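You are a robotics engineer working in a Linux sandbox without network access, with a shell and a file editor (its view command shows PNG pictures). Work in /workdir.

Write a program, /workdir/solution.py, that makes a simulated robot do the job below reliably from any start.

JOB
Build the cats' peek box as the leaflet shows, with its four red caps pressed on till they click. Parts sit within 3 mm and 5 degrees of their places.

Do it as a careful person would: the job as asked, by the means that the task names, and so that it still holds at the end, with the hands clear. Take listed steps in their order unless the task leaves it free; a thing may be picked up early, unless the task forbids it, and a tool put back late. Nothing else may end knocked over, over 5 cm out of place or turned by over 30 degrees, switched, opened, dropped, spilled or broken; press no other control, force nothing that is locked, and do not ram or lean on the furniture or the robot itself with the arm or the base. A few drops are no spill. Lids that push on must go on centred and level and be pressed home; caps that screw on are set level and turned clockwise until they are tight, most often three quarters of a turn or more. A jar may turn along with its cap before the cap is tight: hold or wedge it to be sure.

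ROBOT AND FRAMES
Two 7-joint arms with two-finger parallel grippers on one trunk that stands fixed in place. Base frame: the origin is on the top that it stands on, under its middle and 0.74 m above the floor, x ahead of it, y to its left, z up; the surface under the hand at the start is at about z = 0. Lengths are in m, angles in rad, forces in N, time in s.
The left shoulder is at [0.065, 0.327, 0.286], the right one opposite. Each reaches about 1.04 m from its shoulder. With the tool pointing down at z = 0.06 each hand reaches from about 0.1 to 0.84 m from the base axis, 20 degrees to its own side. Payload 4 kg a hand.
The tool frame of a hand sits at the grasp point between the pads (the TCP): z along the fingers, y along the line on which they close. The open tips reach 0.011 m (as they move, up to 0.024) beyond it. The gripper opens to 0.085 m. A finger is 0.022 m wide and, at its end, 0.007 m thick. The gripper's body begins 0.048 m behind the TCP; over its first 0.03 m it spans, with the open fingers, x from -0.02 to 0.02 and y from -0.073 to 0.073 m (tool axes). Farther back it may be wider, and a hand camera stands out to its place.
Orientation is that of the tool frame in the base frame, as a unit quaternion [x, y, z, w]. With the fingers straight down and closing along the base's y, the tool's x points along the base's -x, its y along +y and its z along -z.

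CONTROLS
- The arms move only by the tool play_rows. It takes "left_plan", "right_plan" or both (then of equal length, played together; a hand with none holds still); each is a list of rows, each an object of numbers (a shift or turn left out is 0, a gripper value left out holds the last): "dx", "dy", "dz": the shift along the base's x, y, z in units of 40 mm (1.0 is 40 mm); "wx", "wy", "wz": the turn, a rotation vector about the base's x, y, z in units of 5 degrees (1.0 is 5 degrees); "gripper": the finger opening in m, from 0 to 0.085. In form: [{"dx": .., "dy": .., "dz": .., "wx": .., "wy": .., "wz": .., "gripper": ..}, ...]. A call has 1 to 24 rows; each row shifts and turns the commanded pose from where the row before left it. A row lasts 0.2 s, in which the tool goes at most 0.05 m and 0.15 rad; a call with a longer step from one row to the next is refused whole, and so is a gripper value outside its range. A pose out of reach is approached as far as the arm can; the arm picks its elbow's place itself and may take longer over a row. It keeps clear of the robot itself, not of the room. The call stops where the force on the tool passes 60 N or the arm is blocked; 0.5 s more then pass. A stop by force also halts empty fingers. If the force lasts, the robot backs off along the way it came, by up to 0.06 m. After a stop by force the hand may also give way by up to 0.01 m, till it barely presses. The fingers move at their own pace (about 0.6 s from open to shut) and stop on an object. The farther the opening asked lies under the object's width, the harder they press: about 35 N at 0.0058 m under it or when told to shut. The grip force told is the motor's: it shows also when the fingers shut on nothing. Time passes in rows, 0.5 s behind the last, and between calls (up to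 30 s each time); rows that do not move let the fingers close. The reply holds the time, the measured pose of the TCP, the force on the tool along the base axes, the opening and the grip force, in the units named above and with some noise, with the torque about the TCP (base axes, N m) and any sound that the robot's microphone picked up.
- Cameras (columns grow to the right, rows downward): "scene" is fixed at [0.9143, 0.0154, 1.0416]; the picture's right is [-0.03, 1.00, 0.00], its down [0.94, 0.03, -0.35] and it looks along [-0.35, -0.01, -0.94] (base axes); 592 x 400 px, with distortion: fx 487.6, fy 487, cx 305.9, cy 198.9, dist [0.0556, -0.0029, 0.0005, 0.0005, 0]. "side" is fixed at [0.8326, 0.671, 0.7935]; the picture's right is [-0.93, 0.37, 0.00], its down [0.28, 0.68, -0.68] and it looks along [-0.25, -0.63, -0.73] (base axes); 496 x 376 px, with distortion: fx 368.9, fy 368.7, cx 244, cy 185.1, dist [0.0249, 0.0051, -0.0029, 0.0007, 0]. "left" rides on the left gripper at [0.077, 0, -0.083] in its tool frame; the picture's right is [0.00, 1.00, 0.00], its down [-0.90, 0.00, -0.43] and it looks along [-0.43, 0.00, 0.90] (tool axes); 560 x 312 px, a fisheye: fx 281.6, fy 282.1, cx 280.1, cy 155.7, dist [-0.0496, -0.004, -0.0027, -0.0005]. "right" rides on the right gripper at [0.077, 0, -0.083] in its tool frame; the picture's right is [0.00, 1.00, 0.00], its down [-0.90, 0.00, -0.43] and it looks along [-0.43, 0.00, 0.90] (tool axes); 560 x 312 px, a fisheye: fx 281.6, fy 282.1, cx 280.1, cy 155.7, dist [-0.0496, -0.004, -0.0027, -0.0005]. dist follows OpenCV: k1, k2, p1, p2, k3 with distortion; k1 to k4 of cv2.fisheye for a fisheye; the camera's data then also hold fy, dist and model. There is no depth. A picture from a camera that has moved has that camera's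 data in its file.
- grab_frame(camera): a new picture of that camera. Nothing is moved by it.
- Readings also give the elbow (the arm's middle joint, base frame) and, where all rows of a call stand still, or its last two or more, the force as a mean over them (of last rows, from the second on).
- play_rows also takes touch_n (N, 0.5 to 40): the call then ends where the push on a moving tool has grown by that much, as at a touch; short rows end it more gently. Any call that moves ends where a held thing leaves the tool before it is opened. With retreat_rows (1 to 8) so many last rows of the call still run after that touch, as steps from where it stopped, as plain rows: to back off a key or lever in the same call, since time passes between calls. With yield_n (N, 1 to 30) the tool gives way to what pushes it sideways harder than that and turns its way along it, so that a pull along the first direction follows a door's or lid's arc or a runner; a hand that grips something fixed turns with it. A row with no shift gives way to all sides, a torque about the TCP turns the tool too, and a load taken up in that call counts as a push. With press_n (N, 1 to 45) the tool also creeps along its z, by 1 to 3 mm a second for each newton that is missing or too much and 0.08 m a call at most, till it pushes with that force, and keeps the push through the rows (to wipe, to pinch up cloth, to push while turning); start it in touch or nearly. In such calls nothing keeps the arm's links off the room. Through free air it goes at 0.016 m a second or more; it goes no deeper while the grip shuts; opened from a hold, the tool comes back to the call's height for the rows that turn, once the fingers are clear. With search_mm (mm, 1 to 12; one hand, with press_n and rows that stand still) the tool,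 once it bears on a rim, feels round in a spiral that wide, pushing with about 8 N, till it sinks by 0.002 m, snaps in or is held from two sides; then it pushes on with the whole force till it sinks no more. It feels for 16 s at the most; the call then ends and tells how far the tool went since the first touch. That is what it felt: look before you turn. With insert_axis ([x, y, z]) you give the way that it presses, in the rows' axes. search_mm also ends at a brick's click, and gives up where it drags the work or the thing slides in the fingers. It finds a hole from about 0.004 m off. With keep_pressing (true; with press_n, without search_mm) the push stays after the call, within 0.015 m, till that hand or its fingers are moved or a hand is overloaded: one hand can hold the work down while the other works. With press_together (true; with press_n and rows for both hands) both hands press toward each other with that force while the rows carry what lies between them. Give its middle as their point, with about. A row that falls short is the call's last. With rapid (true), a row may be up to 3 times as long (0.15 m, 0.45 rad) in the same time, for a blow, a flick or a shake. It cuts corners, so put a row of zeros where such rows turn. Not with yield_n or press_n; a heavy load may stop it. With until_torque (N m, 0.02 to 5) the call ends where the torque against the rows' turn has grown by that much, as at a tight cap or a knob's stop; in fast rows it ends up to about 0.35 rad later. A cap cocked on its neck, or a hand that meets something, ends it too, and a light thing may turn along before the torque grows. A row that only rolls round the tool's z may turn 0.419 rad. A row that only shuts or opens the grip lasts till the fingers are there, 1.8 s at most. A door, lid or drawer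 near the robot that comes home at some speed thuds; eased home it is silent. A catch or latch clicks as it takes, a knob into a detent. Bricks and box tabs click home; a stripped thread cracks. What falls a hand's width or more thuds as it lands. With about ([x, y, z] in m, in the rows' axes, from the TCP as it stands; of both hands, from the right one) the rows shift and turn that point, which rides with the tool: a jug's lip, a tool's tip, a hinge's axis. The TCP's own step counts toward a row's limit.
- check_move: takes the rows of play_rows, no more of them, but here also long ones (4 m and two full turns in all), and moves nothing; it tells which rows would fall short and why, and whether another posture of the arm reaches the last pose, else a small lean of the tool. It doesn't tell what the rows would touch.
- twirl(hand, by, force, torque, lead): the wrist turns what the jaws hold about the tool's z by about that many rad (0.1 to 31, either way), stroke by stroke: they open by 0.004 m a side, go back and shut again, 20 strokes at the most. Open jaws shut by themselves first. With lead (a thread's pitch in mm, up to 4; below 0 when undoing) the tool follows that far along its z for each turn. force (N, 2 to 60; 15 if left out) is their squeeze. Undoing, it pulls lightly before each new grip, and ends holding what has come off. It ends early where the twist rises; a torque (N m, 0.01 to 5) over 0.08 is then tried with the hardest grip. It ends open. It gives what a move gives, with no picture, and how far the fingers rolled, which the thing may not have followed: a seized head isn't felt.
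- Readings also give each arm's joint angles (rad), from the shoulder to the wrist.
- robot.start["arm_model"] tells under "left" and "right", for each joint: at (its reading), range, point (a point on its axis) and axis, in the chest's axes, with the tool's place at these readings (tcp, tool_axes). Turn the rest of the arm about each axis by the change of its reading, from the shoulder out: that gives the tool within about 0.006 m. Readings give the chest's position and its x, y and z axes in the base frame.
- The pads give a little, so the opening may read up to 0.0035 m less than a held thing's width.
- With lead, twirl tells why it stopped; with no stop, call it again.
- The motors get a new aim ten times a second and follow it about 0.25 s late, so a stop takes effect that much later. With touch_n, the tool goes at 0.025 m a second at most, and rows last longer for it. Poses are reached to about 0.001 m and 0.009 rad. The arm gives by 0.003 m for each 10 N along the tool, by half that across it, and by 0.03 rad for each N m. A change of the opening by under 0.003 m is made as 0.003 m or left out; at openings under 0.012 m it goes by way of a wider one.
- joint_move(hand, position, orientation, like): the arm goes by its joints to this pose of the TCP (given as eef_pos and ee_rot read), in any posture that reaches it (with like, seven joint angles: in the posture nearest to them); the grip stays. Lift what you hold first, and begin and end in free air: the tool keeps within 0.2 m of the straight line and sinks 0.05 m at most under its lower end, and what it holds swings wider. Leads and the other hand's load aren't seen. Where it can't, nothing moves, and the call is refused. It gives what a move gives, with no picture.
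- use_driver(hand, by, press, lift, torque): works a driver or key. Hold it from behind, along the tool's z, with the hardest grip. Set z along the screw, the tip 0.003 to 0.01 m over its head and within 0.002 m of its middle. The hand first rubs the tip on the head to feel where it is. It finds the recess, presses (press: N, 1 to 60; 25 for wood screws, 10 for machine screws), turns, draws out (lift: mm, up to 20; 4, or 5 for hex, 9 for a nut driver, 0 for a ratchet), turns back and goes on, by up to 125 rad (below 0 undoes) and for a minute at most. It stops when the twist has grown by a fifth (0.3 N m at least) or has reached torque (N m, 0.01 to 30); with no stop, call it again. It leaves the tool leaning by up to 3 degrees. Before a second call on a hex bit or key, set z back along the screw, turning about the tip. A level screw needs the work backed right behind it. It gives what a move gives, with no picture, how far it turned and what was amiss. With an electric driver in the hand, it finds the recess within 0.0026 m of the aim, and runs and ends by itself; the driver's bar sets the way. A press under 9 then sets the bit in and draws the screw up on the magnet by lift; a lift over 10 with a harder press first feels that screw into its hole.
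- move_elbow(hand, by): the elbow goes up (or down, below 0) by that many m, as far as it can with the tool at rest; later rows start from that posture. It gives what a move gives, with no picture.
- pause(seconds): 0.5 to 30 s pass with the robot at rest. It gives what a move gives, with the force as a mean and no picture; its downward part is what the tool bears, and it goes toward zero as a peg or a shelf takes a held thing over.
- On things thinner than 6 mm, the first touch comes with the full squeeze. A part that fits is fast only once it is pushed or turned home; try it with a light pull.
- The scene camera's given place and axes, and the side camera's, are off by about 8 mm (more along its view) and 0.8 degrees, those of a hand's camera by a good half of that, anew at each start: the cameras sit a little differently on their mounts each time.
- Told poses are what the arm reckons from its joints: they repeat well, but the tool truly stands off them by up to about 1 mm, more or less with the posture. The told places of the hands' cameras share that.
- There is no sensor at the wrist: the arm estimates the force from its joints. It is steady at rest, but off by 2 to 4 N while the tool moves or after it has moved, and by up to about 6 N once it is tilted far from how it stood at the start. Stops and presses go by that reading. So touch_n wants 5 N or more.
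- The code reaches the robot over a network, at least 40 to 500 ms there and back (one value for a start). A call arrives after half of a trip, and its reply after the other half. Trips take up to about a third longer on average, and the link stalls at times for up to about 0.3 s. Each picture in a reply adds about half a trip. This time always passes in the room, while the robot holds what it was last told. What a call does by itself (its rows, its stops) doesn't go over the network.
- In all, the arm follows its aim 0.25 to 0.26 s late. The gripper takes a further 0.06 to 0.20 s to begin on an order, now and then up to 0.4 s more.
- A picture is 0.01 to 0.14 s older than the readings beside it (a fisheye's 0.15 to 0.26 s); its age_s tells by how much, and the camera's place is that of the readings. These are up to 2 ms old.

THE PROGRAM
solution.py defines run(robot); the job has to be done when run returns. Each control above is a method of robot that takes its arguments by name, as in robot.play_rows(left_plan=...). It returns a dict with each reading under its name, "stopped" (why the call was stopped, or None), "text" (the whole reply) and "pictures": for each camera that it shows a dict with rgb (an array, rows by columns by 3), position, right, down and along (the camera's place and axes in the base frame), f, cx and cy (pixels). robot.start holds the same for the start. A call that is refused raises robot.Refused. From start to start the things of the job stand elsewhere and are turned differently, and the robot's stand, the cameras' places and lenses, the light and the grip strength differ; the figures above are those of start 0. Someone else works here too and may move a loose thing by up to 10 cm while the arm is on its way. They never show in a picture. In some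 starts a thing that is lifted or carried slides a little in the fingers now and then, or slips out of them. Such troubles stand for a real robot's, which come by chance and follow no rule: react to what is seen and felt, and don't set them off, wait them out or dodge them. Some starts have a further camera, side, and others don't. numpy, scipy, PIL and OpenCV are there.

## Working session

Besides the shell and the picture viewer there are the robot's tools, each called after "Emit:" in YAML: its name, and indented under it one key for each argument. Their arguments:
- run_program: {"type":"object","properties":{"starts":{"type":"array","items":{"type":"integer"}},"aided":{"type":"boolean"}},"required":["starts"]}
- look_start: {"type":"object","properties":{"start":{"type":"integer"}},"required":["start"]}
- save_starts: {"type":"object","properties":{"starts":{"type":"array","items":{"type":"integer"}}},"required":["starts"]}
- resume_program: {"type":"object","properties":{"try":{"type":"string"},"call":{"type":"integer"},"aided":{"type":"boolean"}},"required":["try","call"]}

Start 0 reads:
clock: 0.0
left_eef_pos: [0.3741, 0.2681, 0.3339]
left_ee_rot: [-0.001, 1.0, 0.0, 0.0]
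left_contact_force: [0.0, 0.1, 0.0]
left_ft_torque: [0.0, 0.02, -0.01]
left_grip_width: 0.0853
left_grip_force: 0.0
left_joint angles: [2.129, -0.609, 1.244, 1.77, 0.572, 1.588, 2.201]
left_elbow: [0.1931, 0.525, 0.634]
right_eef_pos: [0.4328, -0.1545, 0.29]
right_ee_rot: [0.0, 1.0, -0.001, 0.001]
right_contact_force: [0.1, -0.1, -0.1]
right_ft_torque: [-0.03, 0.03, 0.0]
right_grip_width: 0.0853
right_grip_force: 0.1
right_joint angles: [-0.051, 0.34, -0.672, 1.583, 0.218, 1.295, 2.489]
right_elbow: [0.1961, -0.3439, 0.6841]
chest position: [-0.0, -0.0001, 0.2858]
chest axes: [[1.0, 0.0004, 0.0], [-0.0004, 1.0, 0.0], [0.0, 0.0, 1.0]]
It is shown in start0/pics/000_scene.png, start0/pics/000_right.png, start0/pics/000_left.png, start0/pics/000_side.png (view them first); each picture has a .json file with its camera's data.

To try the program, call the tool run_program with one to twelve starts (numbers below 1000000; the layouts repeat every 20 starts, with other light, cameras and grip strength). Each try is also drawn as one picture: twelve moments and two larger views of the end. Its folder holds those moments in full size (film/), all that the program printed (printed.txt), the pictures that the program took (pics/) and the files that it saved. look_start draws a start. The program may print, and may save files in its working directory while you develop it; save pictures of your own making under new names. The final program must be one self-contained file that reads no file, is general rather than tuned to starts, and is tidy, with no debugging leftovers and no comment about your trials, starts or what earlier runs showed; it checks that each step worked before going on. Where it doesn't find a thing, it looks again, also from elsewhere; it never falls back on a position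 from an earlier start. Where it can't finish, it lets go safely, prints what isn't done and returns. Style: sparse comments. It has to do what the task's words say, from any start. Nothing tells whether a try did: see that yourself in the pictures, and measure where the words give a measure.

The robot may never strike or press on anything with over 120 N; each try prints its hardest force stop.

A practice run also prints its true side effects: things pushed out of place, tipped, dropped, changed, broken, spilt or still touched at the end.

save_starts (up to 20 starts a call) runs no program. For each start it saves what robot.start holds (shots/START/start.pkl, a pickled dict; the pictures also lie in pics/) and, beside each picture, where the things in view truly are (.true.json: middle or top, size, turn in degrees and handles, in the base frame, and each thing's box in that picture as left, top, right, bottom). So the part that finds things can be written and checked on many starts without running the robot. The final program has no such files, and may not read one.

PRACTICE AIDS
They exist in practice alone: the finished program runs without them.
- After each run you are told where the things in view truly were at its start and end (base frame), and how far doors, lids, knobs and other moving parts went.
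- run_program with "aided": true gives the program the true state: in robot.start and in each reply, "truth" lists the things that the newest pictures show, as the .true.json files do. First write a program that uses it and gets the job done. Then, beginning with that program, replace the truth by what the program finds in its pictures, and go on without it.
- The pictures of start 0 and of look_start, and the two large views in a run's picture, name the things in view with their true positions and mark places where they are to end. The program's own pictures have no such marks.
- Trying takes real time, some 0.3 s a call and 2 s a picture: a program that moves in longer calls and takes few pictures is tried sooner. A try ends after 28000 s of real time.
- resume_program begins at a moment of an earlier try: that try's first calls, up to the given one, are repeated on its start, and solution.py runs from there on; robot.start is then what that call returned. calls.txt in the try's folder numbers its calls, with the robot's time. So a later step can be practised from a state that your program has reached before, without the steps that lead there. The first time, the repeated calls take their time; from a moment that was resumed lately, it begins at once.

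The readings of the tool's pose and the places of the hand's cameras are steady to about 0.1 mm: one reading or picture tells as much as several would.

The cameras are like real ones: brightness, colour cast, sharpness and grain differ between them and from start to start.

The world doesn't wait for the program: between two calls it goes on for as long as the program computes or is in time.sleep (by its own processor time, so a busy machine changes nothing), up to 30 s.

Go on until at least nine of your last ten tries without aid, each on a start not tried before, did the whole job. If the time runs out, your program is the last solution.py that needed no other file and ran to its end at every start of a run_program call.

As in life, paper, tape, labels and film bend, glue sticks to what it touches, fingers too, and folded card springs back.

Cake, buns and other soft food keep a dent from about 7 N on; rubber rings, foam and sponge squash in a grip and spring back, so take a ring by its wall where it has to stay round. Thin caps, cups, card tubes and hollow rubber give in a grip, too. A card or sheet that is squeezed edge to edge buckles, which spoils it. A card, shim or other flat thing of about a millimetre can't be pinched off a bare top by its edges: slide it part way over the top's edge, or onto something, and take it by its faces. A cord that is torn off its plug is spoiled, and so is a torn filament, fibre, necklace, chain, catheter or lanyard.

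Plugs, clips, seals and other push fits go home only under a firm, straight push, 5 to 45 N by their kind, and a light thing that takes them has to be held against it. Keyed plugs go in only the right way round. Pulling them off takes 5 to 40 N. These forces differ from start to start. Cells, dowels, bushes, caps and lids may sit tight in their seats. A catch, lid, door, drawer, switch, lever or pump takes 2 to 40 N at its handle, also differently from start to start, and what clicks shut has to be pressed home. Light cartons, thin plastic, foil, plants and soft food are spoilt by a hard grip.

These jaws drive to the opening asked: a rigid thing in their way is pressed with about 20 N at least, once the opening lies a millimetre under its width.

```bash
cd /workdir; ls -laR . | head -60; for f in start0/pics/*.json; do echo $f; cat $f; echo; done; nproc; python3 -V
```

```text
.:
total 16
drwxr-xr-x  4 agent agent 4096 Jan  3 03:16 .
drwxr-xr-x 22 root  root  4096 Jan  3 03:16 ..
drwxr-xr-x  2 agent agent 4096 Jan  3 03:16 pics
drwxr-xr-x  3 agent agent 4096 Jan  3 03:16 start0

./pics:
total 8
drwxr-xr-x 2 agent agent 4096 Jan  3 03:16 .
drwxr-xr-x 4 agent agent 4096 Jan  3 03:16 ..

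./start0:
total 12
drwxr-xr-x 3 agent agent 4096 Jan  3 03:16 .
drwxr-xr-x 4 agent agent 4096 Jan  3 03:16 ..
drwxr-xr-x 2 agent agent 4096 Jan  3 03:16 pics

./start0/pics:
total 1276
drwxr-xr-x 2 agent agent   4096 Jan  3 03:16 .
drwxr-xr-x 3 agent agent   4096 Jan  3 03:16 ..
-rw-r--r-- 1 agent agent    273 Jan  1  1970 000_left.json
-rw-r--r-- 1 agent agent 305497 Jan  1  1970 000_left.png
-rw-r--r-- 1 agent agent    274 Jan  1  1970 000_right.json
-rw-r--r-- 1 agent agent 278252 Jan  1  1970 000_right.png
-rw-r--r-- 1 agent agent    276 Jan  1  1970 000_scene.json
-rw-r--r-- 1 agent agent 394992 Jan  1  1970 000_scene.png
-rw-r--r-- 1 agent agent    274 Jan  1  1970 000_side.json
-rw-r--r-- 1 agent agent 296827 Jan  1  1970 000_side.png
start0/pics/000_left.json
{"position": [0.2975, 0.2667, 0.4172], "right": [-0.0031, 1.0, 0.0003], "down": [0.9027, 0.0027, 0.4303], "along": [0.4303, 0.0016, -0.9027], "f": 281.6, "cx": 280.1, "cy": 155.7, "fy": 282.1, "dist": [-0.0496, -0.004, -0.0027, -0.0005], "model": "fisheye", "age_s": 0.189}
start0/pics/000_right.json
{"position": [0.3572, -0.155, 0.3721], "right": [-0.0015, 1.0, -0.0004], "down": [0.9023, 0.0015, 0.4312], "along": [0.4312, 0.0003, -0.9023], "f": 281.6, "cx": 280.1, "cy": 155.7, "fy": 282.1, "dist": [-0.0496, -0.004, -0.0027, -0.0005], "model": "fisheye", "age_s": 0.222}
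start0/pics/000_scene.json
{"position": [0.9143, 0.0154, 1.0416], "right": [-0.0277, 0.9996, 0.0], "down": [0.9373, 0.0259, -0.3476], "along": [-0.3475, -0.0096, -0.9376], "f": 487.6, "cx": 305.9, "cy": 198.9, "fy": 487.0, "dist": [0.0556, -0.0029, 0.0005, 0.0005, 0], "model": "radial", "age_s": 0.035}
start0/pics/000_side.json
{"position": [0.8326, 0.671, 0.7935], "right": [-0.9271, 0.3749, 0.0], "down": [0.2754, 0.681, -0.6786], "along": [-0.2544, -0.6291, -0.7345], "f": 368.9, "cx": 244.0, "cy": 185.1, "fy": 368.7, "dist": [0.0249, 0.0051, -0.0029, 0.0007, 0], "model": "radial", "age_s": 0.042}
2
Python 3.13.15
```

View /workdir/start0/pics/000_scene.png

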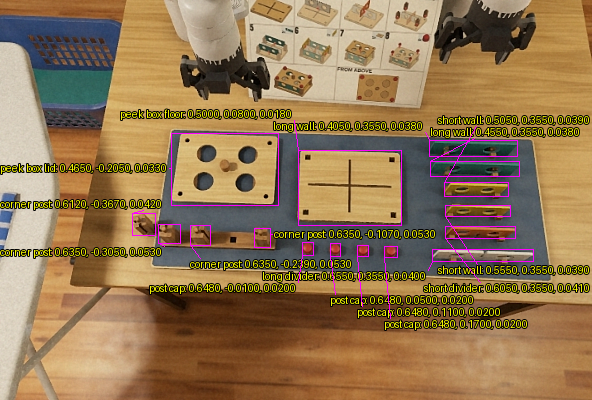

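View /workdir/start0/pics/000_side.png

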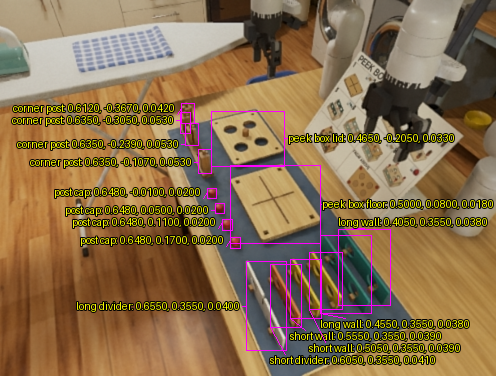

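View /workdir/start0/pics/000_left.png

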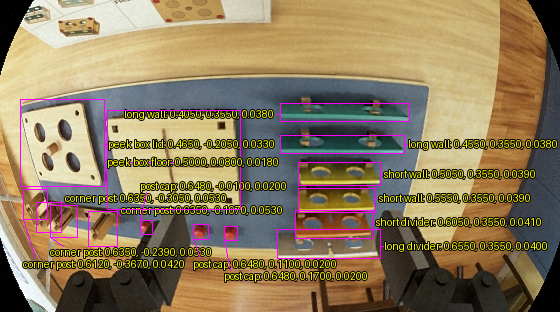

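View /workdir/start0/pics/000_right.png

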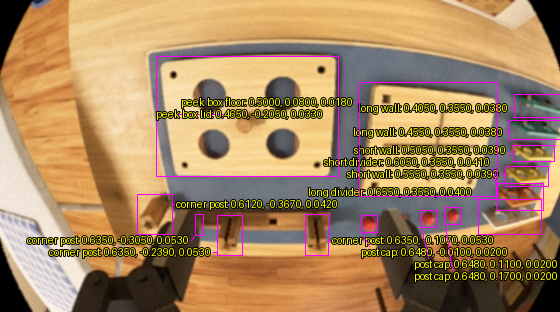

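Emit:
save_starts:
  starts: [0,1,2,3,4,5,6,7,8,9,10,11,12,13,14,15,16,17,18,19]

```text
shots/0: start.pkl, pics/000_scene.true.json, pics/000_right.true.json, pics/000_left.true.json, pics/000_side.true.json
shots/1: start.pkl, pics/000_scene.true.json, pics/000_right.true.json, pics/000_left.true.json, pics/000_side.true.json
shots/2: start.pkl, pics/000_scene.true.json, pics/000_right.true.json, pics/000_left.true.json, pics/000_side.true.json
shots/3: start.pkl, pics/000_scene.true.json, pics/000_right.true.json, pics/000_left.true.json, pics/000_side.true.json
shots/4: start.pkl, pics/000_scene.true.json, pics/000_right.true.json, pics/000_left.true.json, pics/000_side.true.json
shots/5: start.pkl, pics/000_scene.true.json, pics/000_right.true.json, pics/000_left.true.json, pics/000_side.true.json
shots/6: start.pkl, pics/000_scene.true.json, pics/000_right.true.json, pics/000_left.true.json, pics/000_side.true.json
shots/7: start.pkl, pics/000_scene.true.json, pics/000_right.true.json, pics/000_left.true.json, pics/000_side.true.json
shots/8: start.pkl, pics/000_scene.true.json, pics/000_right.true.json, pics/000_left.true.json, pics/000_side.true.json
shots/9: start.pkl, pics/000_scene.true.json, pics/000_right.true.json, pics/000_left.true.json, pics/000_side.true.json
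shots/10: start.pkl, pics/000_scene.true.json, pics/000_right.true.json, pics/000_left.true.json, pics/000_side.true.json
shots/11: start.pkl, pics/000_scene.true.json, pics/000_right.true.json, pics/000_left.true.json, pics/000_side.true.json
shots/12: start.pkl, pics/000_scene.true.json, pics/000_right.true.json, pics/000_left.true.json, pics/000_side.true.json
shots/13: start.pkl, pics/000_scene.true.json, pics/000_right.true.json, pics/000_left.true.json, pics/000_side.true.json
shots/14: start.pkl, pics/000_scene.true.json, pics/000_right.true.json, pics/000_left.true.json, pics/000_side.true.json
shots/15: start.pkl, pics/000_scene.true.json, pics/000_right.true.json, pics/000_left.true.json, pics/000_side.true.json
shots/16: start.pkl, pics/000_scene.true.json, pics/000_right.true.json, pics/000_left.true.json, pics/000_side.true.json
shots/17: start.pkl, pics/000_scene.true.json, pics/000_right.true.json, pics/000_left.true.json, pics/000_side.true.json
shots/18: start.pkl, pics/000_scene.true.json, pics/000_right.true.json, pics/000_left.true.json, pics/000_side.true.json
shots/19: start.pkl, pics/000_scene.true.json, pics/000_right.true.json, pics/000_left.true.json, pics/000_side.true.json
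```

```bash
cd /workdir; ls -R shots/0 shots/1; cat shots/0/pics/000_scene.true.json; echo; python3 -c "
import pickle
s=pickle.load(open('shots/0/start.pkl','rb'))
for k,v in s.items():
    if k=='pictures':
        for c,p in v.items(): print(c,{a:(b.shape if hasattr(b,'shape') else b) for a,b in p.items()})
    else: print(k,repr(v))
"; pip list 2>/dev/null; free -g; which gcc g++ cc
```

```text
shots/0:
pics
start.pkl

shots/0/pics:
000_left.json
000_left.png
000_left.true.json
000_right.json
000_right.png
000_right.true.json
000_scene.json
000_scene.png
000_scene.true.json
000_side.json
000_side.png
000_side.true.json

shots/1:
pics
start.pkl

shots/1/pics:
000_left.json
000_left.png
000_left.true.json
000_right.json
000_right.png
000_right.true.json
000_scene.json
000_scene.png
000_scene.true.json
000_side.json
000_side.png
000_side.true.json
{"time_s": 0.0, "things": [{"name": "corner post", "centre": [0.635, -0.305, 0.053], "size": [0.026, 0.026, 0.084], "yaw": -180.0, "tilt": 0, "foot_top_z": [0.011, 0.095], "box": [158, 224, 180, 243]}, {"name": "corner post", "centre": [0.635, -0.239, 0.053], "size": [0.026, 0.026, 0.084], "yaw": 90.0, "tilt": 0, "foot_top_z": [0.011, 0.095], "box": [190, 225, 210, 245]}, {"name": "corner post", "centre": [0.612, -0.367, 0.042], "size": [0.026, 0.026, 0.084], "yaw": -70.0, "tilt": 0, "foot_top_z": [0.0, 0.084], "box": [132, 213, 155, 235]}, {"name": "corner post", "centre": [0.635, -0.107, 0.053], "size": [0.026, 0.026, 0.084], "yaw": -180.0, "tilt": 0, "foot_top_z": [0.011, 0.095], "box": [254, 228, 270, 247]}, {"name": "long wall", "centre": [0.455, 0.355, 0.038], "size": [0.181, 0.005, 0.057], "yaw": 90.0, "tilt": 0, "foot_top_z": [0.01, 0.067], "box": [430, 161, 519, 176]}, {"name": "short wall", "centre": [0.555, 0.355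, 0.039], "size": [0.121, 0.005, 0.057], "yaw": 90.0, "tilt": 0, "foot_top_z": [0.01, 0.067], "box": [445, 205, 510, 216]}, {"name": "long wall", "centre": [0.405, 0.355, 0.038], "size": [0.181, 0.005, 0.057], "yaw": 90.0, "tilt": 0, "foot_top_z": [0.01, 0.067], "box": [429, 140, 517, 156]}, {"name": "short wall", "centre": [0.505, 0.355, 0.039], "size": [0.121, 0.005, 0.057], "yaw": 90.0, "tilt": 0, "foot_top_z": [0.01, 0.067], "box": [444, 182, 508, 196]}, {"name": "long divider", "centre": [0.655, 0.355, 0.04], "size": [0.188, 0.005, 0.061], "yaw": 90.0, "tilt": 0, "foot_top_z": [0.01, 0.071], "box": [432, 249, 533, 261]}, {"name": "short divider", "centre": [0.605, 0.355, 0.041], "size": [0.128, 0.005, 0.061], "yaw": 90.0, "tilt": 0, "foot_top_z": [0.01, 0.071], "box": [445, 226, 515, 238]}, {"name": "peek box lid", "centre": [0.465, -0.205, 0.033], "size": [0.23, 0.17, 0.03], "yaw": 90.0, "tilt": 0, "foot_top_z": [0.018, 0.048], "box": [171, 133, 278, 205]}, {"name": "post cap", "centre": [0.648, -0.01, 0.02], "size": [0.024, 0.024, 0.02], "yaw": 90.0, "tilt": 0, "foot_top_z": [0.01, 0.03], "box": [302, 242, 313, 255]}, {"name": "post cap", "centre": [0.648, 0.05, 0.02], "size": [0.024, 0.024, 0.02], "yaw": 90.0, "tilt": 0, "foot_top_z": [0.01, 0.03], "box": [330, 243, 340, 256]}, {"name": "post cap", "centre": [0.648, 0.11, 0.02], "size": [0.024, 0.024, 0.02], "yaw": 90.0, "tilt": 0, "foot_top_z": [0.01, 0.03], "box": [357, 245, 368, 256]}, {"name": "post cap", "centre": [0.648, 0.17, 0.02], "size": [0.024, 0.024, 0.02], "yaw": 90.0, "tilt": 0, "foot_top_z": [0.01, 0.03], "box": [384, 246, 397, 257]}, {"name": "peek box floor", "centre": [0.5, 0.08, 0.018], "size": [0.23, 0.17, 0.016], "yaw": 90.0, "tilt": 0, "foot_top_z": [0.01, 0.026], "box": [298, 150, 401, 225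]}]}
stopped None
text 'clock: 0.0\nleft_eef_pos: [0.3741, 0.2681, 0.3339]\nleft_ee_rot: [-0.001, 1.0, 0.0, 0.0]\nleft_contact_force: [0.0, 0.1, 0.0]\nleft_ft_torque: [0.0, 0.02, -0.01]\nleft_grip_width: 0.0853\nleft_grip_force: 0.0\nleft_joint angles: [2.129, -0.609, 1.244, 1.77, 0.572, 1.588, 2.201]\nleft_elbow: [0.1931, 0.525, 0.634]\nright_eef_pos: [0.4328, -0.1545, 0.29]\nright_ee_rot: [0.0, 1.0, -0.001, 0.001]\nright_contact_force: [0.1, -0.1, -0.1]\nright_ft_torque: [-0.03, 0.03, 0.0]\nright_grip_width: 0.0853\nright_grip_force: 0.1\nright_joint angles: [-0.051, 0.34, -0.672, 1.583, 0.218, 1.295, 2.489]\nright_elbow: [0.1961, -0.3439, 0.6841]\nchest position: [-0.0, -0.0001, 0.2858]\nchest axes: [[1.0, 0.0004, 0.0], [-0.0004, 1.0, 0.0], [0.0, 0.0, 1.0]]'
clock 0.0
left_eef_pos [0.3741, 0.2681, 0.3339]
left_ee_rot [-0.001, 1.0, 0.0, 0.0]
left_contact_force [0.0, 0.1, 0.0]
left_ft_torque [0.0, 0.02, -0.01]
left_grip_width 0.0853
left_grip_force 0.0
left_joint angles [2.129, -0.609, 1.244, 1.77, 0.572, 1.588, 2.201]
left_elbow [0.1931, 0.525, 0.634]
right_eef_pos [0.4328, -0.1545, 0.29]
right_ee_rot [0.0, 1.0, -0.001, 0.001]
right_contact_force [0.1, -0.1, -0.1]
right_ft_torque [-0.03, 0.03, 0.0]
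right_grip_width 0.0853
right_grip_force 0.1
right_joint angles [-0.051, 0.34, -0.672, 1.583, 0.218, 1.295, 2.489]
right_elbow [0.1961, -0.3439, 0.6841]
chest position [-0.0, -0.0001, 0.2858]
chest axes [[1.0, 0.0004, 0.0], [-0.0004, 1.0, 0.0], [0.0, 0.0, 1.0]]
scene {'position': (3,), 'right': (3,), 'down': (3,), 'along': (3,), 'f': 487.6, 'cx': 305.9, 'cy': 198.9, 'fy': 487.0, 'dist': (5,), 'model': 'radial', 'age_s': 0.035, 'rgb': (400, 592, 3)}
right {'position': (3,), 'right': (3,), 'down': (3,), 'along': (3,), 'f': 281.6, 'cx': 280.1, 'cy': 155.7, 'fy': 282.1, 'dist': (4,), 'model': 'fisheye', 'age_s': 0.222, 'rgb': (312, 560, 3)}
left {'position': (3,), 'right': (3,), 'down': (3,), 'along': (3,), 'f': 281.6, 'cx': 280.1, 'cy': 155.7, 'fy': 282.1, 'dist': (4,), 'model': 'fisheye', 'age_s': 0.189, 'rgb': (312, 560, 3)}
side {'position': (3,), 'right': (3,), 'down': (3,), 'along': (3,), 'f': 368.9, 'cx': 244.0, 'cy': 185.1, 'fy': 368.7, 'dist': (5,), 'model': 'radial', 'age_s': 0.042, 'rgb': (376, 496, 3)}
arm_model {'left': {'at': [2.12948, -0.60895, 1.24407, 1.76976, 0.57264, 1.58825, 2.20069], 'range': [[-3.05433, 3.05433], [-2.19911, 2.19911], [-3.05433, 3.05433], [0.03491, 2.53073], [-3.05433, 3.05433], [-2.04204, 2.04204], [-3.05433, 3.05433]], 'point': [[0.06, 0.33, -0.1283], [0.0646, 0.3272, 0.0], [0.1337, 0.4258, 0.1726], [0.1932, 0.5247, 0.3486], [0.3119, 0.3535, 0.3558], [0.3743, 0.2679, 0.3577], [0.3742, 0.2678, 0.1902]], 'axis': [[0.0, 0.0, -1.0], [0.848, -0.53, 0.0], [0.3032, 0.485, 0.8203], [0.6839, 0.4887, -0.5418], [0.5906, -0.8068, 0.0178], [0.8069, 0.5907, 0.0001], [0.0003, -0.0002, -1.0]], 'slides': [False, False, False, False, False, False, False], 'tcp': [0.3743, 0.2677, 0.0482], 'tool_axes': [[-1.0, -0.002, -0.0003], [-0.002, 1.0, -0.0002], [0.0003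, -0.0002, -1.0]]}, 'right': {'at': [-0.05044, 0.33999, -0.67143, 1.58284, 0.21886, 1.29451, 2.48901], 'range': [[-3.05433, 3.05433], [-2.19911, 2.19911], [-3.05433, 3.05433], [0.03491, 2.53073], [-3.05433, 3.05433], [-2.04204, 2.04204], [-3.05433, 3.05433]], 'point': [[0.06, -0.33, -0.1283], [0.0597, -0.3354, 0.0], [0.1295, -0.3453, 0.1984], [0.1961, -0.3436, 0.398], [0.3519, -0.2167, 0.3426], [0.4328, -0.1546, 0.3137], [0.4329, -0.1546, 0.1463]], 'axis': [[0.0, 0.0, 1.0], [0.0503, 0.9987, 0.0], [-0.3331, 0.0168, -0.9427], [-0.5463, 0.8115, 0.2075], [-0.7644, -0.5843, 0.2724], [-0.6076, 0.7942, -0.0014], [-0.0011, 0.0009, 1.0]], 'slides': [False, False, False, False, False, False, False], 'tcp': [0.433, -0.1548, 0.0042], 'tool_axes': [[-1.0, -0.0004, -0.0011], [-0.0004, 1.0, -0.0009], [0.0011, -0.0009, -1.0]]}}
               total        used        free      shared  buff/cache   available
Mem:               3           0           3           0           0           3
Swap:              0           0           0which: no gcc in (/usr/local/sbin:/usr/local/bin:/usr/sbin:/usr/bin:/sbin:/bin)
which: no g++ in (/usr/local/sbin:/usr/local/bin:/usr/sbin:/usr/bin:/sbin:/bin)
which: no cc in (/usr/local/sbin:/usr/local/bin:/usr/sbin:/usr/bin:/sbin:/bin)
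```

```bash
cd /workdir; cat > t.py <<'E'
import pickle,json,numpy as np,cv2
for s in range(20):
    st=pickle.load(open(f'shots/{s}/start.pkl','rb'))
    th={}
    t=json.load(open(f'shots/{s}/pics/000_scene.true.json'))['things']
    print('---',s,list(st['pictures']),st['left_eef_pos'],st['right_eef_pos'],st['chest position'],st['pictures']['scene']['position'],st['pictures']['scene']['rgb'].shape,st['pictures']['left']['rgb'].shape)
    for x in sorted(t,key=lambda x:x['name']):
        print('  ',x['name'],x['centre'],x['size'],x['yaw'],x['tilt'])
E
python3 t.py > all.txt; head -90 all.txt; grep -e --- all.txt
python3 - <<'E'
import pickle,numpy as np,cv2
ims=[]
for s in range(20):
    st=pickle.load(open(f'/workdir/shots/{s}/start.pkl','rb'))
    im=cv2.resize(st['pictures']['scene']['rgb'][:,:,::-1],(592,400));cv2.putText(im,str(s),(5,25),0,1,(0,255,0),2)
    ims.append(im)
for k in range(2):
    a=ims[k*9:k*9+9]
    cv2.imwrite(f'/workdir/m{k}.png',np.vstack([np.hstack(a[i*3:i*3+3]) for i in range(3)]))
E
```

```text
--- 0 ['scene', 'right', 'left', 'side'] [0.3741, 0.2681, 0.3339] [0.4328, -0.1545, 0.29] [-0.0, -0.0001, 0.2858] [0.9143 0.0154 1.0416] (400, 592, 3) (312, 560, 3)
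   corner post [0.635, -0.305, 0.053] [0.026, 0.026, 0.084] -180.0 0
   corner post [0.635, -0.239, 0.053] [0.026, 0.026, 0.084] 90.0 0
   corner post [0.612, -0.367, 0.042] [0.026, 0.026, 0.084] -70.0 0
   corner post [0.635, -0.107, 0.053] [0.026, 0.026, 0.084] -180.0 0
   long divider [0.655, 0.355, 0.04] [0.188, 0.005, 0.061] 90.0 0
   long wall [0.455, 0.355, 0.038] [0.181, 0.005, 0.057] 90.0 0
   long wall [0.405, 0.355, 0.038] [0.181, 0.005, 0.057] 90.0 0
   peek box floor [0.5, 0.08, 0.018] [0.23, 0.17, 0.016] 90.0 0
   peek box lid [0.465, -0.205, 0.033] [0.23, 0.17, 0.03] 90.0 0
   post cap [0.648, -0.01, 0.02] [0.024, 0.024, 0.02] 90.0 0
   post cap [0.648, 0.05, 0.02] [0.024, 0.024, 0.02] 90.0 0
   post cap [0.648, 0.11, 0.02] [0.024, 0.024, 0.02] 90.0 0
   post cap [0.648, 0.17, 0.02] [0.024, 0.024, 0.02] 90.0 0
   short divider [0.605, 0.355, 0.041] [0.128, 0.005, 0.061] 90.0 0
   short wall [0.555, 0.355, 0.039] [0.121, 0.005, 0.057] 90.0 0
   short wall [0.505, 0.355, 0.039] [0.121, 0.005, 0.057] 90.0 0
--- 1 ['scene', 'right', 'left', 'side'] [0.4199, 0.1866, 0.3008] [0.443, -0.1235, 0.2719] [-0.0, 0.0001, 0.2858] [0.8173 0.2039 1.0788] (400, 592, 3) (312, 560, 3)
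   corner post [0.628, -0.369, 0.042] [0.026, 0.026, 0.084] 157.0 0
   corner post [0.595, -0.404, 0.013] [0.026, 0.026, 0.084] -159.0 90
   corner post [0.524, -0.404, 0.013] [0.026, 0.026, 0.084] 165.0 90
   corner post [0.635, -0.107, 0.053] [0.026, 0.026, 0.084] -180.0 0
   long divider [0.655, 0.355, 0.04] [0.188, 0.005, 0.061] 90.0 0
   long wall [0.455, 0.355, 0.038] [0.181, 0.005, 0.057] 90.0 0
   long wall [0.405, 0.355, 0.038] [0.181, 0.005, 0.057] 90.0 0
   peek box floor [0.5, 0.08, 0.018] [0.23, 0.17, 0.016] 90.0 0
   peek box lid [0.465, -0.205, 0.033] [0.23, 0.17, 0.03] 90.0 0
   post cap [0.648, -0.01, 0.02] [0.024, 0.024, 0.02] 90.0 0
   post cap [0.686, -0.125, 0.02] [0.024, 0.024, 0.02] 55.0 0
   post cap [0.648, 0.11, 0.02] [0.024, 0.024, 0.02] 90.0 0
   post cap [0.691, 0.082, 0.02] [0.024, 0.024, 0.02] 68.0 0
   short divider [0.605, 0.355, 0.041] [0.128, 0.005, 0.061] 90.0 0
   short wall [0.555, 0.355, 0.039] [0.121, 0.005, 0.057] 90.0 0
   short wall [0.505, 0.355, 0.039] [0.121, 0.005, 0.057] 90.0 0
--- 2 ['scene', 'right', 'left', 'side'] [0.4838, 0.2475, 0.3307] [0.4311, -0.1608, 0.357] [-0.0001, -0.0001, 0.2858] [0.7268 0.1383 1.0837] (400, 592, 3) (312, 560, 3)
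   corner post [0.635, -0.305, 0.053] [0.026, 0.026, 0.084] -180.0 0
   corner post [0.635, -0.239, 0.053] [0.026, 0.026, 0.084] 90.0 0
   corner post [0.635, -0.173, 0.053] [0.026, 0.026, 0.084] 0.0 0
   corner post [0.635, -0.107, 0.053] [0.026, 0.026, 0.084] -180.0 0
   long divider [0.655, 0.355, 0.04] [0.188, 0.005, 0.061] 90.0 0
   long wall [0.455, 0.355, 0.038] [0.181, 0.005, 0.057] 90.0 0
   long wall [0.405, 0.355, 0.038] [0.181, 0.005, 0.057] 90.0 0
   peek box floor [0.5, 0.08, 0.018] [0.23, 0.17, 0.016] 90.0 0
   peek box lid [0.465, -0.205, 0.033] [0.23, 0.17, 0.03] 90.0 0
   post cap [0.711, -0.124, 0.015] [0.024, 0.024, 0.02] -93.0 33
   post cap [0.648, 0.05, 0.02] [0.024, 0.024, 0.02] 90.0 0
   post cap [0.648, 0.11, 0.02] [0.024, 0.024, 0.02] 90.0 0
   post cap [0.712, 0.343, 0.014] [0.024, 0.024, 0.02] 132.0 30
   short divider [0.605, 0.355, 0.041] [0.128, 0.005, 0.061] 90.0 0
   short wall [0.555, 0.355, 0.039] [0.121, 0.005, 0.057] 90.0 0
   short wall [0.505, 0.355, 0.039] [0.121, 0.005, 0.057] 90.0 0
--- 3 ['scene', 'right', 'left', 'side'] [0.4213, 0.1831, 0.2929] [0.4991, -0.3354, 0.2443] [-0.0, 0.0002, 0.2857] [ 0.7167 -0.0559  1.1143] (400, 592, 3) (312, 560, 3)
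   corner post [0.613, -0.47, 0.042] [0.026, 0.026, 0.084] 134.0 0
   corner post [0.679, -0.439, 0.052] [0.026, 0.026, 0.084] -148.0 0
   corner post [0.635, -0.273, 0.053] [0.026, 0.026, 0.084] 0.0 0
   corner post [0.677, -0.22, 0.052] [0.026, 0.026, 0.084] 134.0 0
   long divider [0.655, 0.255, 0.04] [0.188, 0.005, 0.061] 90.0 0
   long wall [0.455, 0.255, 0.038] [0.181, 0.005, 0.057] 90.0 0
   long wall [0.405, 0.255, 0.038] [0.181, 0.005, 0.057] 90.0 0
   peek box leaflet [0.227, 0.073, 0.133] [0.42, 0.193, 0.265] 91.0 0
   peek box lid [0.465, -0.305, 0.033] [0.23, 0.17, 0.03] 90.0 0
   post cap [0.648, -0.11, 0.02] [0.024, 0.024, 0.02] 90.0 0
   post cap [0.713, -0.028, 0.014] [0.024, 0.024, 0.02] 26.0 29
   post cap [0.526, 0.124, 0.02] [0.024, 0.024, 0.02] -84.0 0
   post cap [0.648, 0.07, 0.02] [0.024, 0.024, 0.02] 90.0 0
   short divider [0.605, 0.255, 0.041] [0.128, 0.005, 0.061] 90.0 0
   short wall [0.555, 0.255, 0.039] [0.121, 0.005, 0.057] 90.0 0
   short wall [0.505, 0.255, 0.039] [0.121, 0.005, 0.057] 90.0 0
--- 4 ['scene', 'right', 'left', 'side'] [0.4089, 0.2102, 0.3335] [0.4353, -0.1478, 0.2892] [-0.0001, -0.0001, 0.2857] [0.5486 0.0669 1.1323] (400, 592, 3) (312, 560, 3)
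   corner post [0.544, -0.404, 0.013] [0.026, 0.026, 0.084] 161.0 90
   corner post [0.635, -0.239, 0.053] [0.026, 0.026, 0.084] 90.0 0
   corner post [0.635, -0.173, 0.053] [0.026, 0.026, 0.084] 0.0 0
   corner post [0.635, -0.107, 0.053] [0.026, 0.026, 0.084] -180.0 0
   long divider [0.655, 0.355, 0.04] [0.188, 0.005, 0.061] 90.0 0
   long wall [0.455, 0.355, 0.038] [0.181, 0.005, 0.057] 90.0 0
   long wall [0.405, 0.355, 0.038] [0.181, 0.005, 0.057] 90.0 0
   peek box leaflet [0.238, 0.021, 0.133] [0.42, 0.193, 0.265] 88.0 0
   peek box lid [0.465, -0.205, 0.033] [0.23, 0.17, 0.03] 90.0 0
   post cap [0.648, -0.01, 0.02] [0.024, 0.024, 0.02] 90.0 0
   post cap [0.633, 0.072, 0.02] [0.024, 0.024, 0.02] -89.0 0
   post cap [0.648, 0.11, 0.02] [0.024, 0.024, 0.02] 90.0 0
   post cap [0.648, 0.17, 0.02] [0.024, 0.024, 0.02] 90.0 0
   short divider [0.605, 0.355, 0.041] [0.128, 0.005, 0.061] 90.0 0
   short wall [0.555, 0.355, 0.039] [0.121, 0.005, 0.057] 90.0 0
   short wall [0.505, 0.355, 0.039] [0.121, 0.005, 0.057] 90.0 0
--- 5 ['scene', 'right', 'left', 'side'] [0.411, 0.2065, 0.3575] [0.4784, -0.2577, 0.3417] [0.0, -0.0, 0.2858] [ 0.7391 -0.1252  1.1094] (400, 592, 3) (312, 560, 3)
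   corner post [0.572, -0.519, 0.013] [0.026, 0.026, 0.084] 164.0 90
   corner post [0.635, -0.339, 0.053] [0.026, 0.026, 0.084] 90.0 0
   corner post [0.635, -0.273, 0.053] [0.026, 0.026, 0.084] 0.0 0
   corner post [0.593, -0.221, 0.052] [0.026, 0.026, 0.084] -97.0 0
--- 0 ['scene', 'right', 'left', 'side'] [0.3741, 0.2681, 0.3339] [0.4328, -0.1545, 0.29] [-0.0, -0.0001, 0.2858] [0.9143 0.0154 1.0416] (400, 592, 3) (312, 560, 3)
--- 1 ['scene', 'right', 'left', 'side'] [0.4199, 0.1866, 0.3008] [0.443, -0.1235, 0.2719] [-0.0, 0.0001, 0.2858] [0.8173 0.2039 1.0788] (400, 592, 3) (312, 560, 3)
--- 2 ['scene', 'right', 'left', 'side'] [0.4838, 0.2475, 0.3307] [0.4311, -0.1608, 0.357] [-0.0001, -0.0001, 0.2858] [0.7268 0.1383 1.0837] (400, 592, 3) (312, 560, 3)
--- 3 ['scene', 'right', 'left', 'side'] [0.4213, 0.1831, 0.2929] [0.4991, -0.3354, 0.2443] [-0.0, 0.0002, 0.2857] [ 0.7167 -0.0559  1.1143] (400, 592, 3) (312, 560, 3)
--- 4 ['scene', 'right', 'left', 'side'] [0.4089, 0.2102, 0.3335] [0.4353, -0.1478, 0.2892] [-0.0001, -0.0001, 0.2857] [0.5486 0.0669 1.1323] (400, 592, 3) (312, 560, 3)
--- 5 ['scene', 'right', 'left', 'side'] [0.411, 0.2065, 0.3575] [0.4784, -0.2577, 0.3417] [0.0, -0.0, 0.2858] [ 0.7391 -0.1252  1.1094] (400, 592, 3) (312, 560, 3)
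--- 6 ['scene', 'right', 'left', 'side'] [0.4632, 0.2845, 0.2498] [0.445, -0.1163, 0.3168] [0.0001, 0.0, 0.286] [ 0.8998 -0.0202  1.0829] (400, 592, 3) (312, 560, 3)
--- 7 ['scene', 'right', 'left', 'side'] [0.433, 0.1557, 0.2669] [0.4933, -0.2277, 0.3028] [0.0001, -0.0001, 0.2858] [0.8986 0.0756 1.0321] (400, 592, 3) (312, 560, 3)
--- 8 ['scene', 'right', 'left', 'side'] [0.456, 0.2957, 0.2748] [0.4405, -0.1319, 0.3058] [0.0001, -0.0002, 0.2858] [0.8714 0.1301 1.0752] (400, 592, 3) (312, 560, 3)
--- 9 ['scene', 'right', 'left', 'side'] [0.4372, 0.1418, 0.3508] [0.4988, -0.3356, 0.2443] [-0.0002, -0.0, 0.2858] [0.8472 0.0265 1.0623] (400, 592, 3) (312, 560, 3)
--- 10 ['scene', 'right', 'left', 'side'] [0.377, 0.261, 0.3306] [0.4477, -0.1035, 0.2495] [-0.0, -0.0, 0.2857] [ 0.7615 -0.1604  1.0701] (400, 592, 3) (312, 560, 3)
--- 11 ['scene', 'right', 'left', 'side'] [0.5083, 0.1925, 0.2779] [0.487, -0.2424, 0.2722] [-0.0001, -0.0001, 0.2858] [ 0.9339 -0.0863  1.0677] (400, 592, 3) (312, 560, 3)
--- 12 ['scene', 'right', 'left', 'side'] [0.4193, 0.1909, 0.3449] [0.4933, -0.2283, 0.2793] [-0.0001, 0.0002, 0.2858] [0.844  0.0189 1.0788] (400, 592, 3) (312, 560, 3)
--- 13 ['scene', 'right', 'left', 'side'] [0.5153, 0.3571, 0.2772] [0.499, -0.3356, 0.2773] [0.0001, 0.0001, 0.2859] [0.8054 0.0663 1.1341] (400, 592, 3) (312, 560, 3)
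--- 14 ['scene', 'right', 'left', 'side'] [0.4277, 0.1689, 0.2587] [0.4752, -0.2641, 0.3461] [0.0001, 0.0001, 0.2859] [0.9194 0.0826 1.0562] (400, 592, 3) (312, 560, 3)
--- 15 ['scene', 'right', 'left', 'side'] [0.4343, 0.1514, 0.274] [0.4992, -0.2159, 0.3057] [-0.0, -0.0001, 0.2858] [ 0.8648 -0.0821  1.102 ] (400, 592, 3) (312, 560, 3)
--- 16 ['scene', 'right', 'left', 'side'] [0.4264, 0.3374, 0.3085] [0.499, -0.3353, 0.2442] [-0.0002, 0.0001, 0.2857] [0.7799 0.156  1.108 ] (400, 592, 3) (312, 560, 3)
--- 17 ['scene', 'right', 'left', 'side'] [0.4075, 0.2135, 0.3254] [0.4497, -0.0959, 0.2545] [-0.0001, 0.0, 0.2858] [0.7085 0.1231 1.0909] (400, 592, 3) (312, 560, 3)
--- 18 ['scene', 'right', 'left', 'side'] [0.4355, 0.1478, 0.3101] [0.4525, -0.3008, 0.3413] [-0.0002, -0.0, 0.2857] [ 0.8159 -0.1837  1.1232] (400, 592, 3) (312, 560, 3)
--- 19 ['scene', 'right', 'left', 'side'] [0.4143, 0.1998, 0.2742] [0.4492, -0.0989, 0.2508] [0.0001, -0.0, 0.2859] [ 1.1645 -0.8139  0.9557] (400, 592, 3) (312, 560, 3)
```

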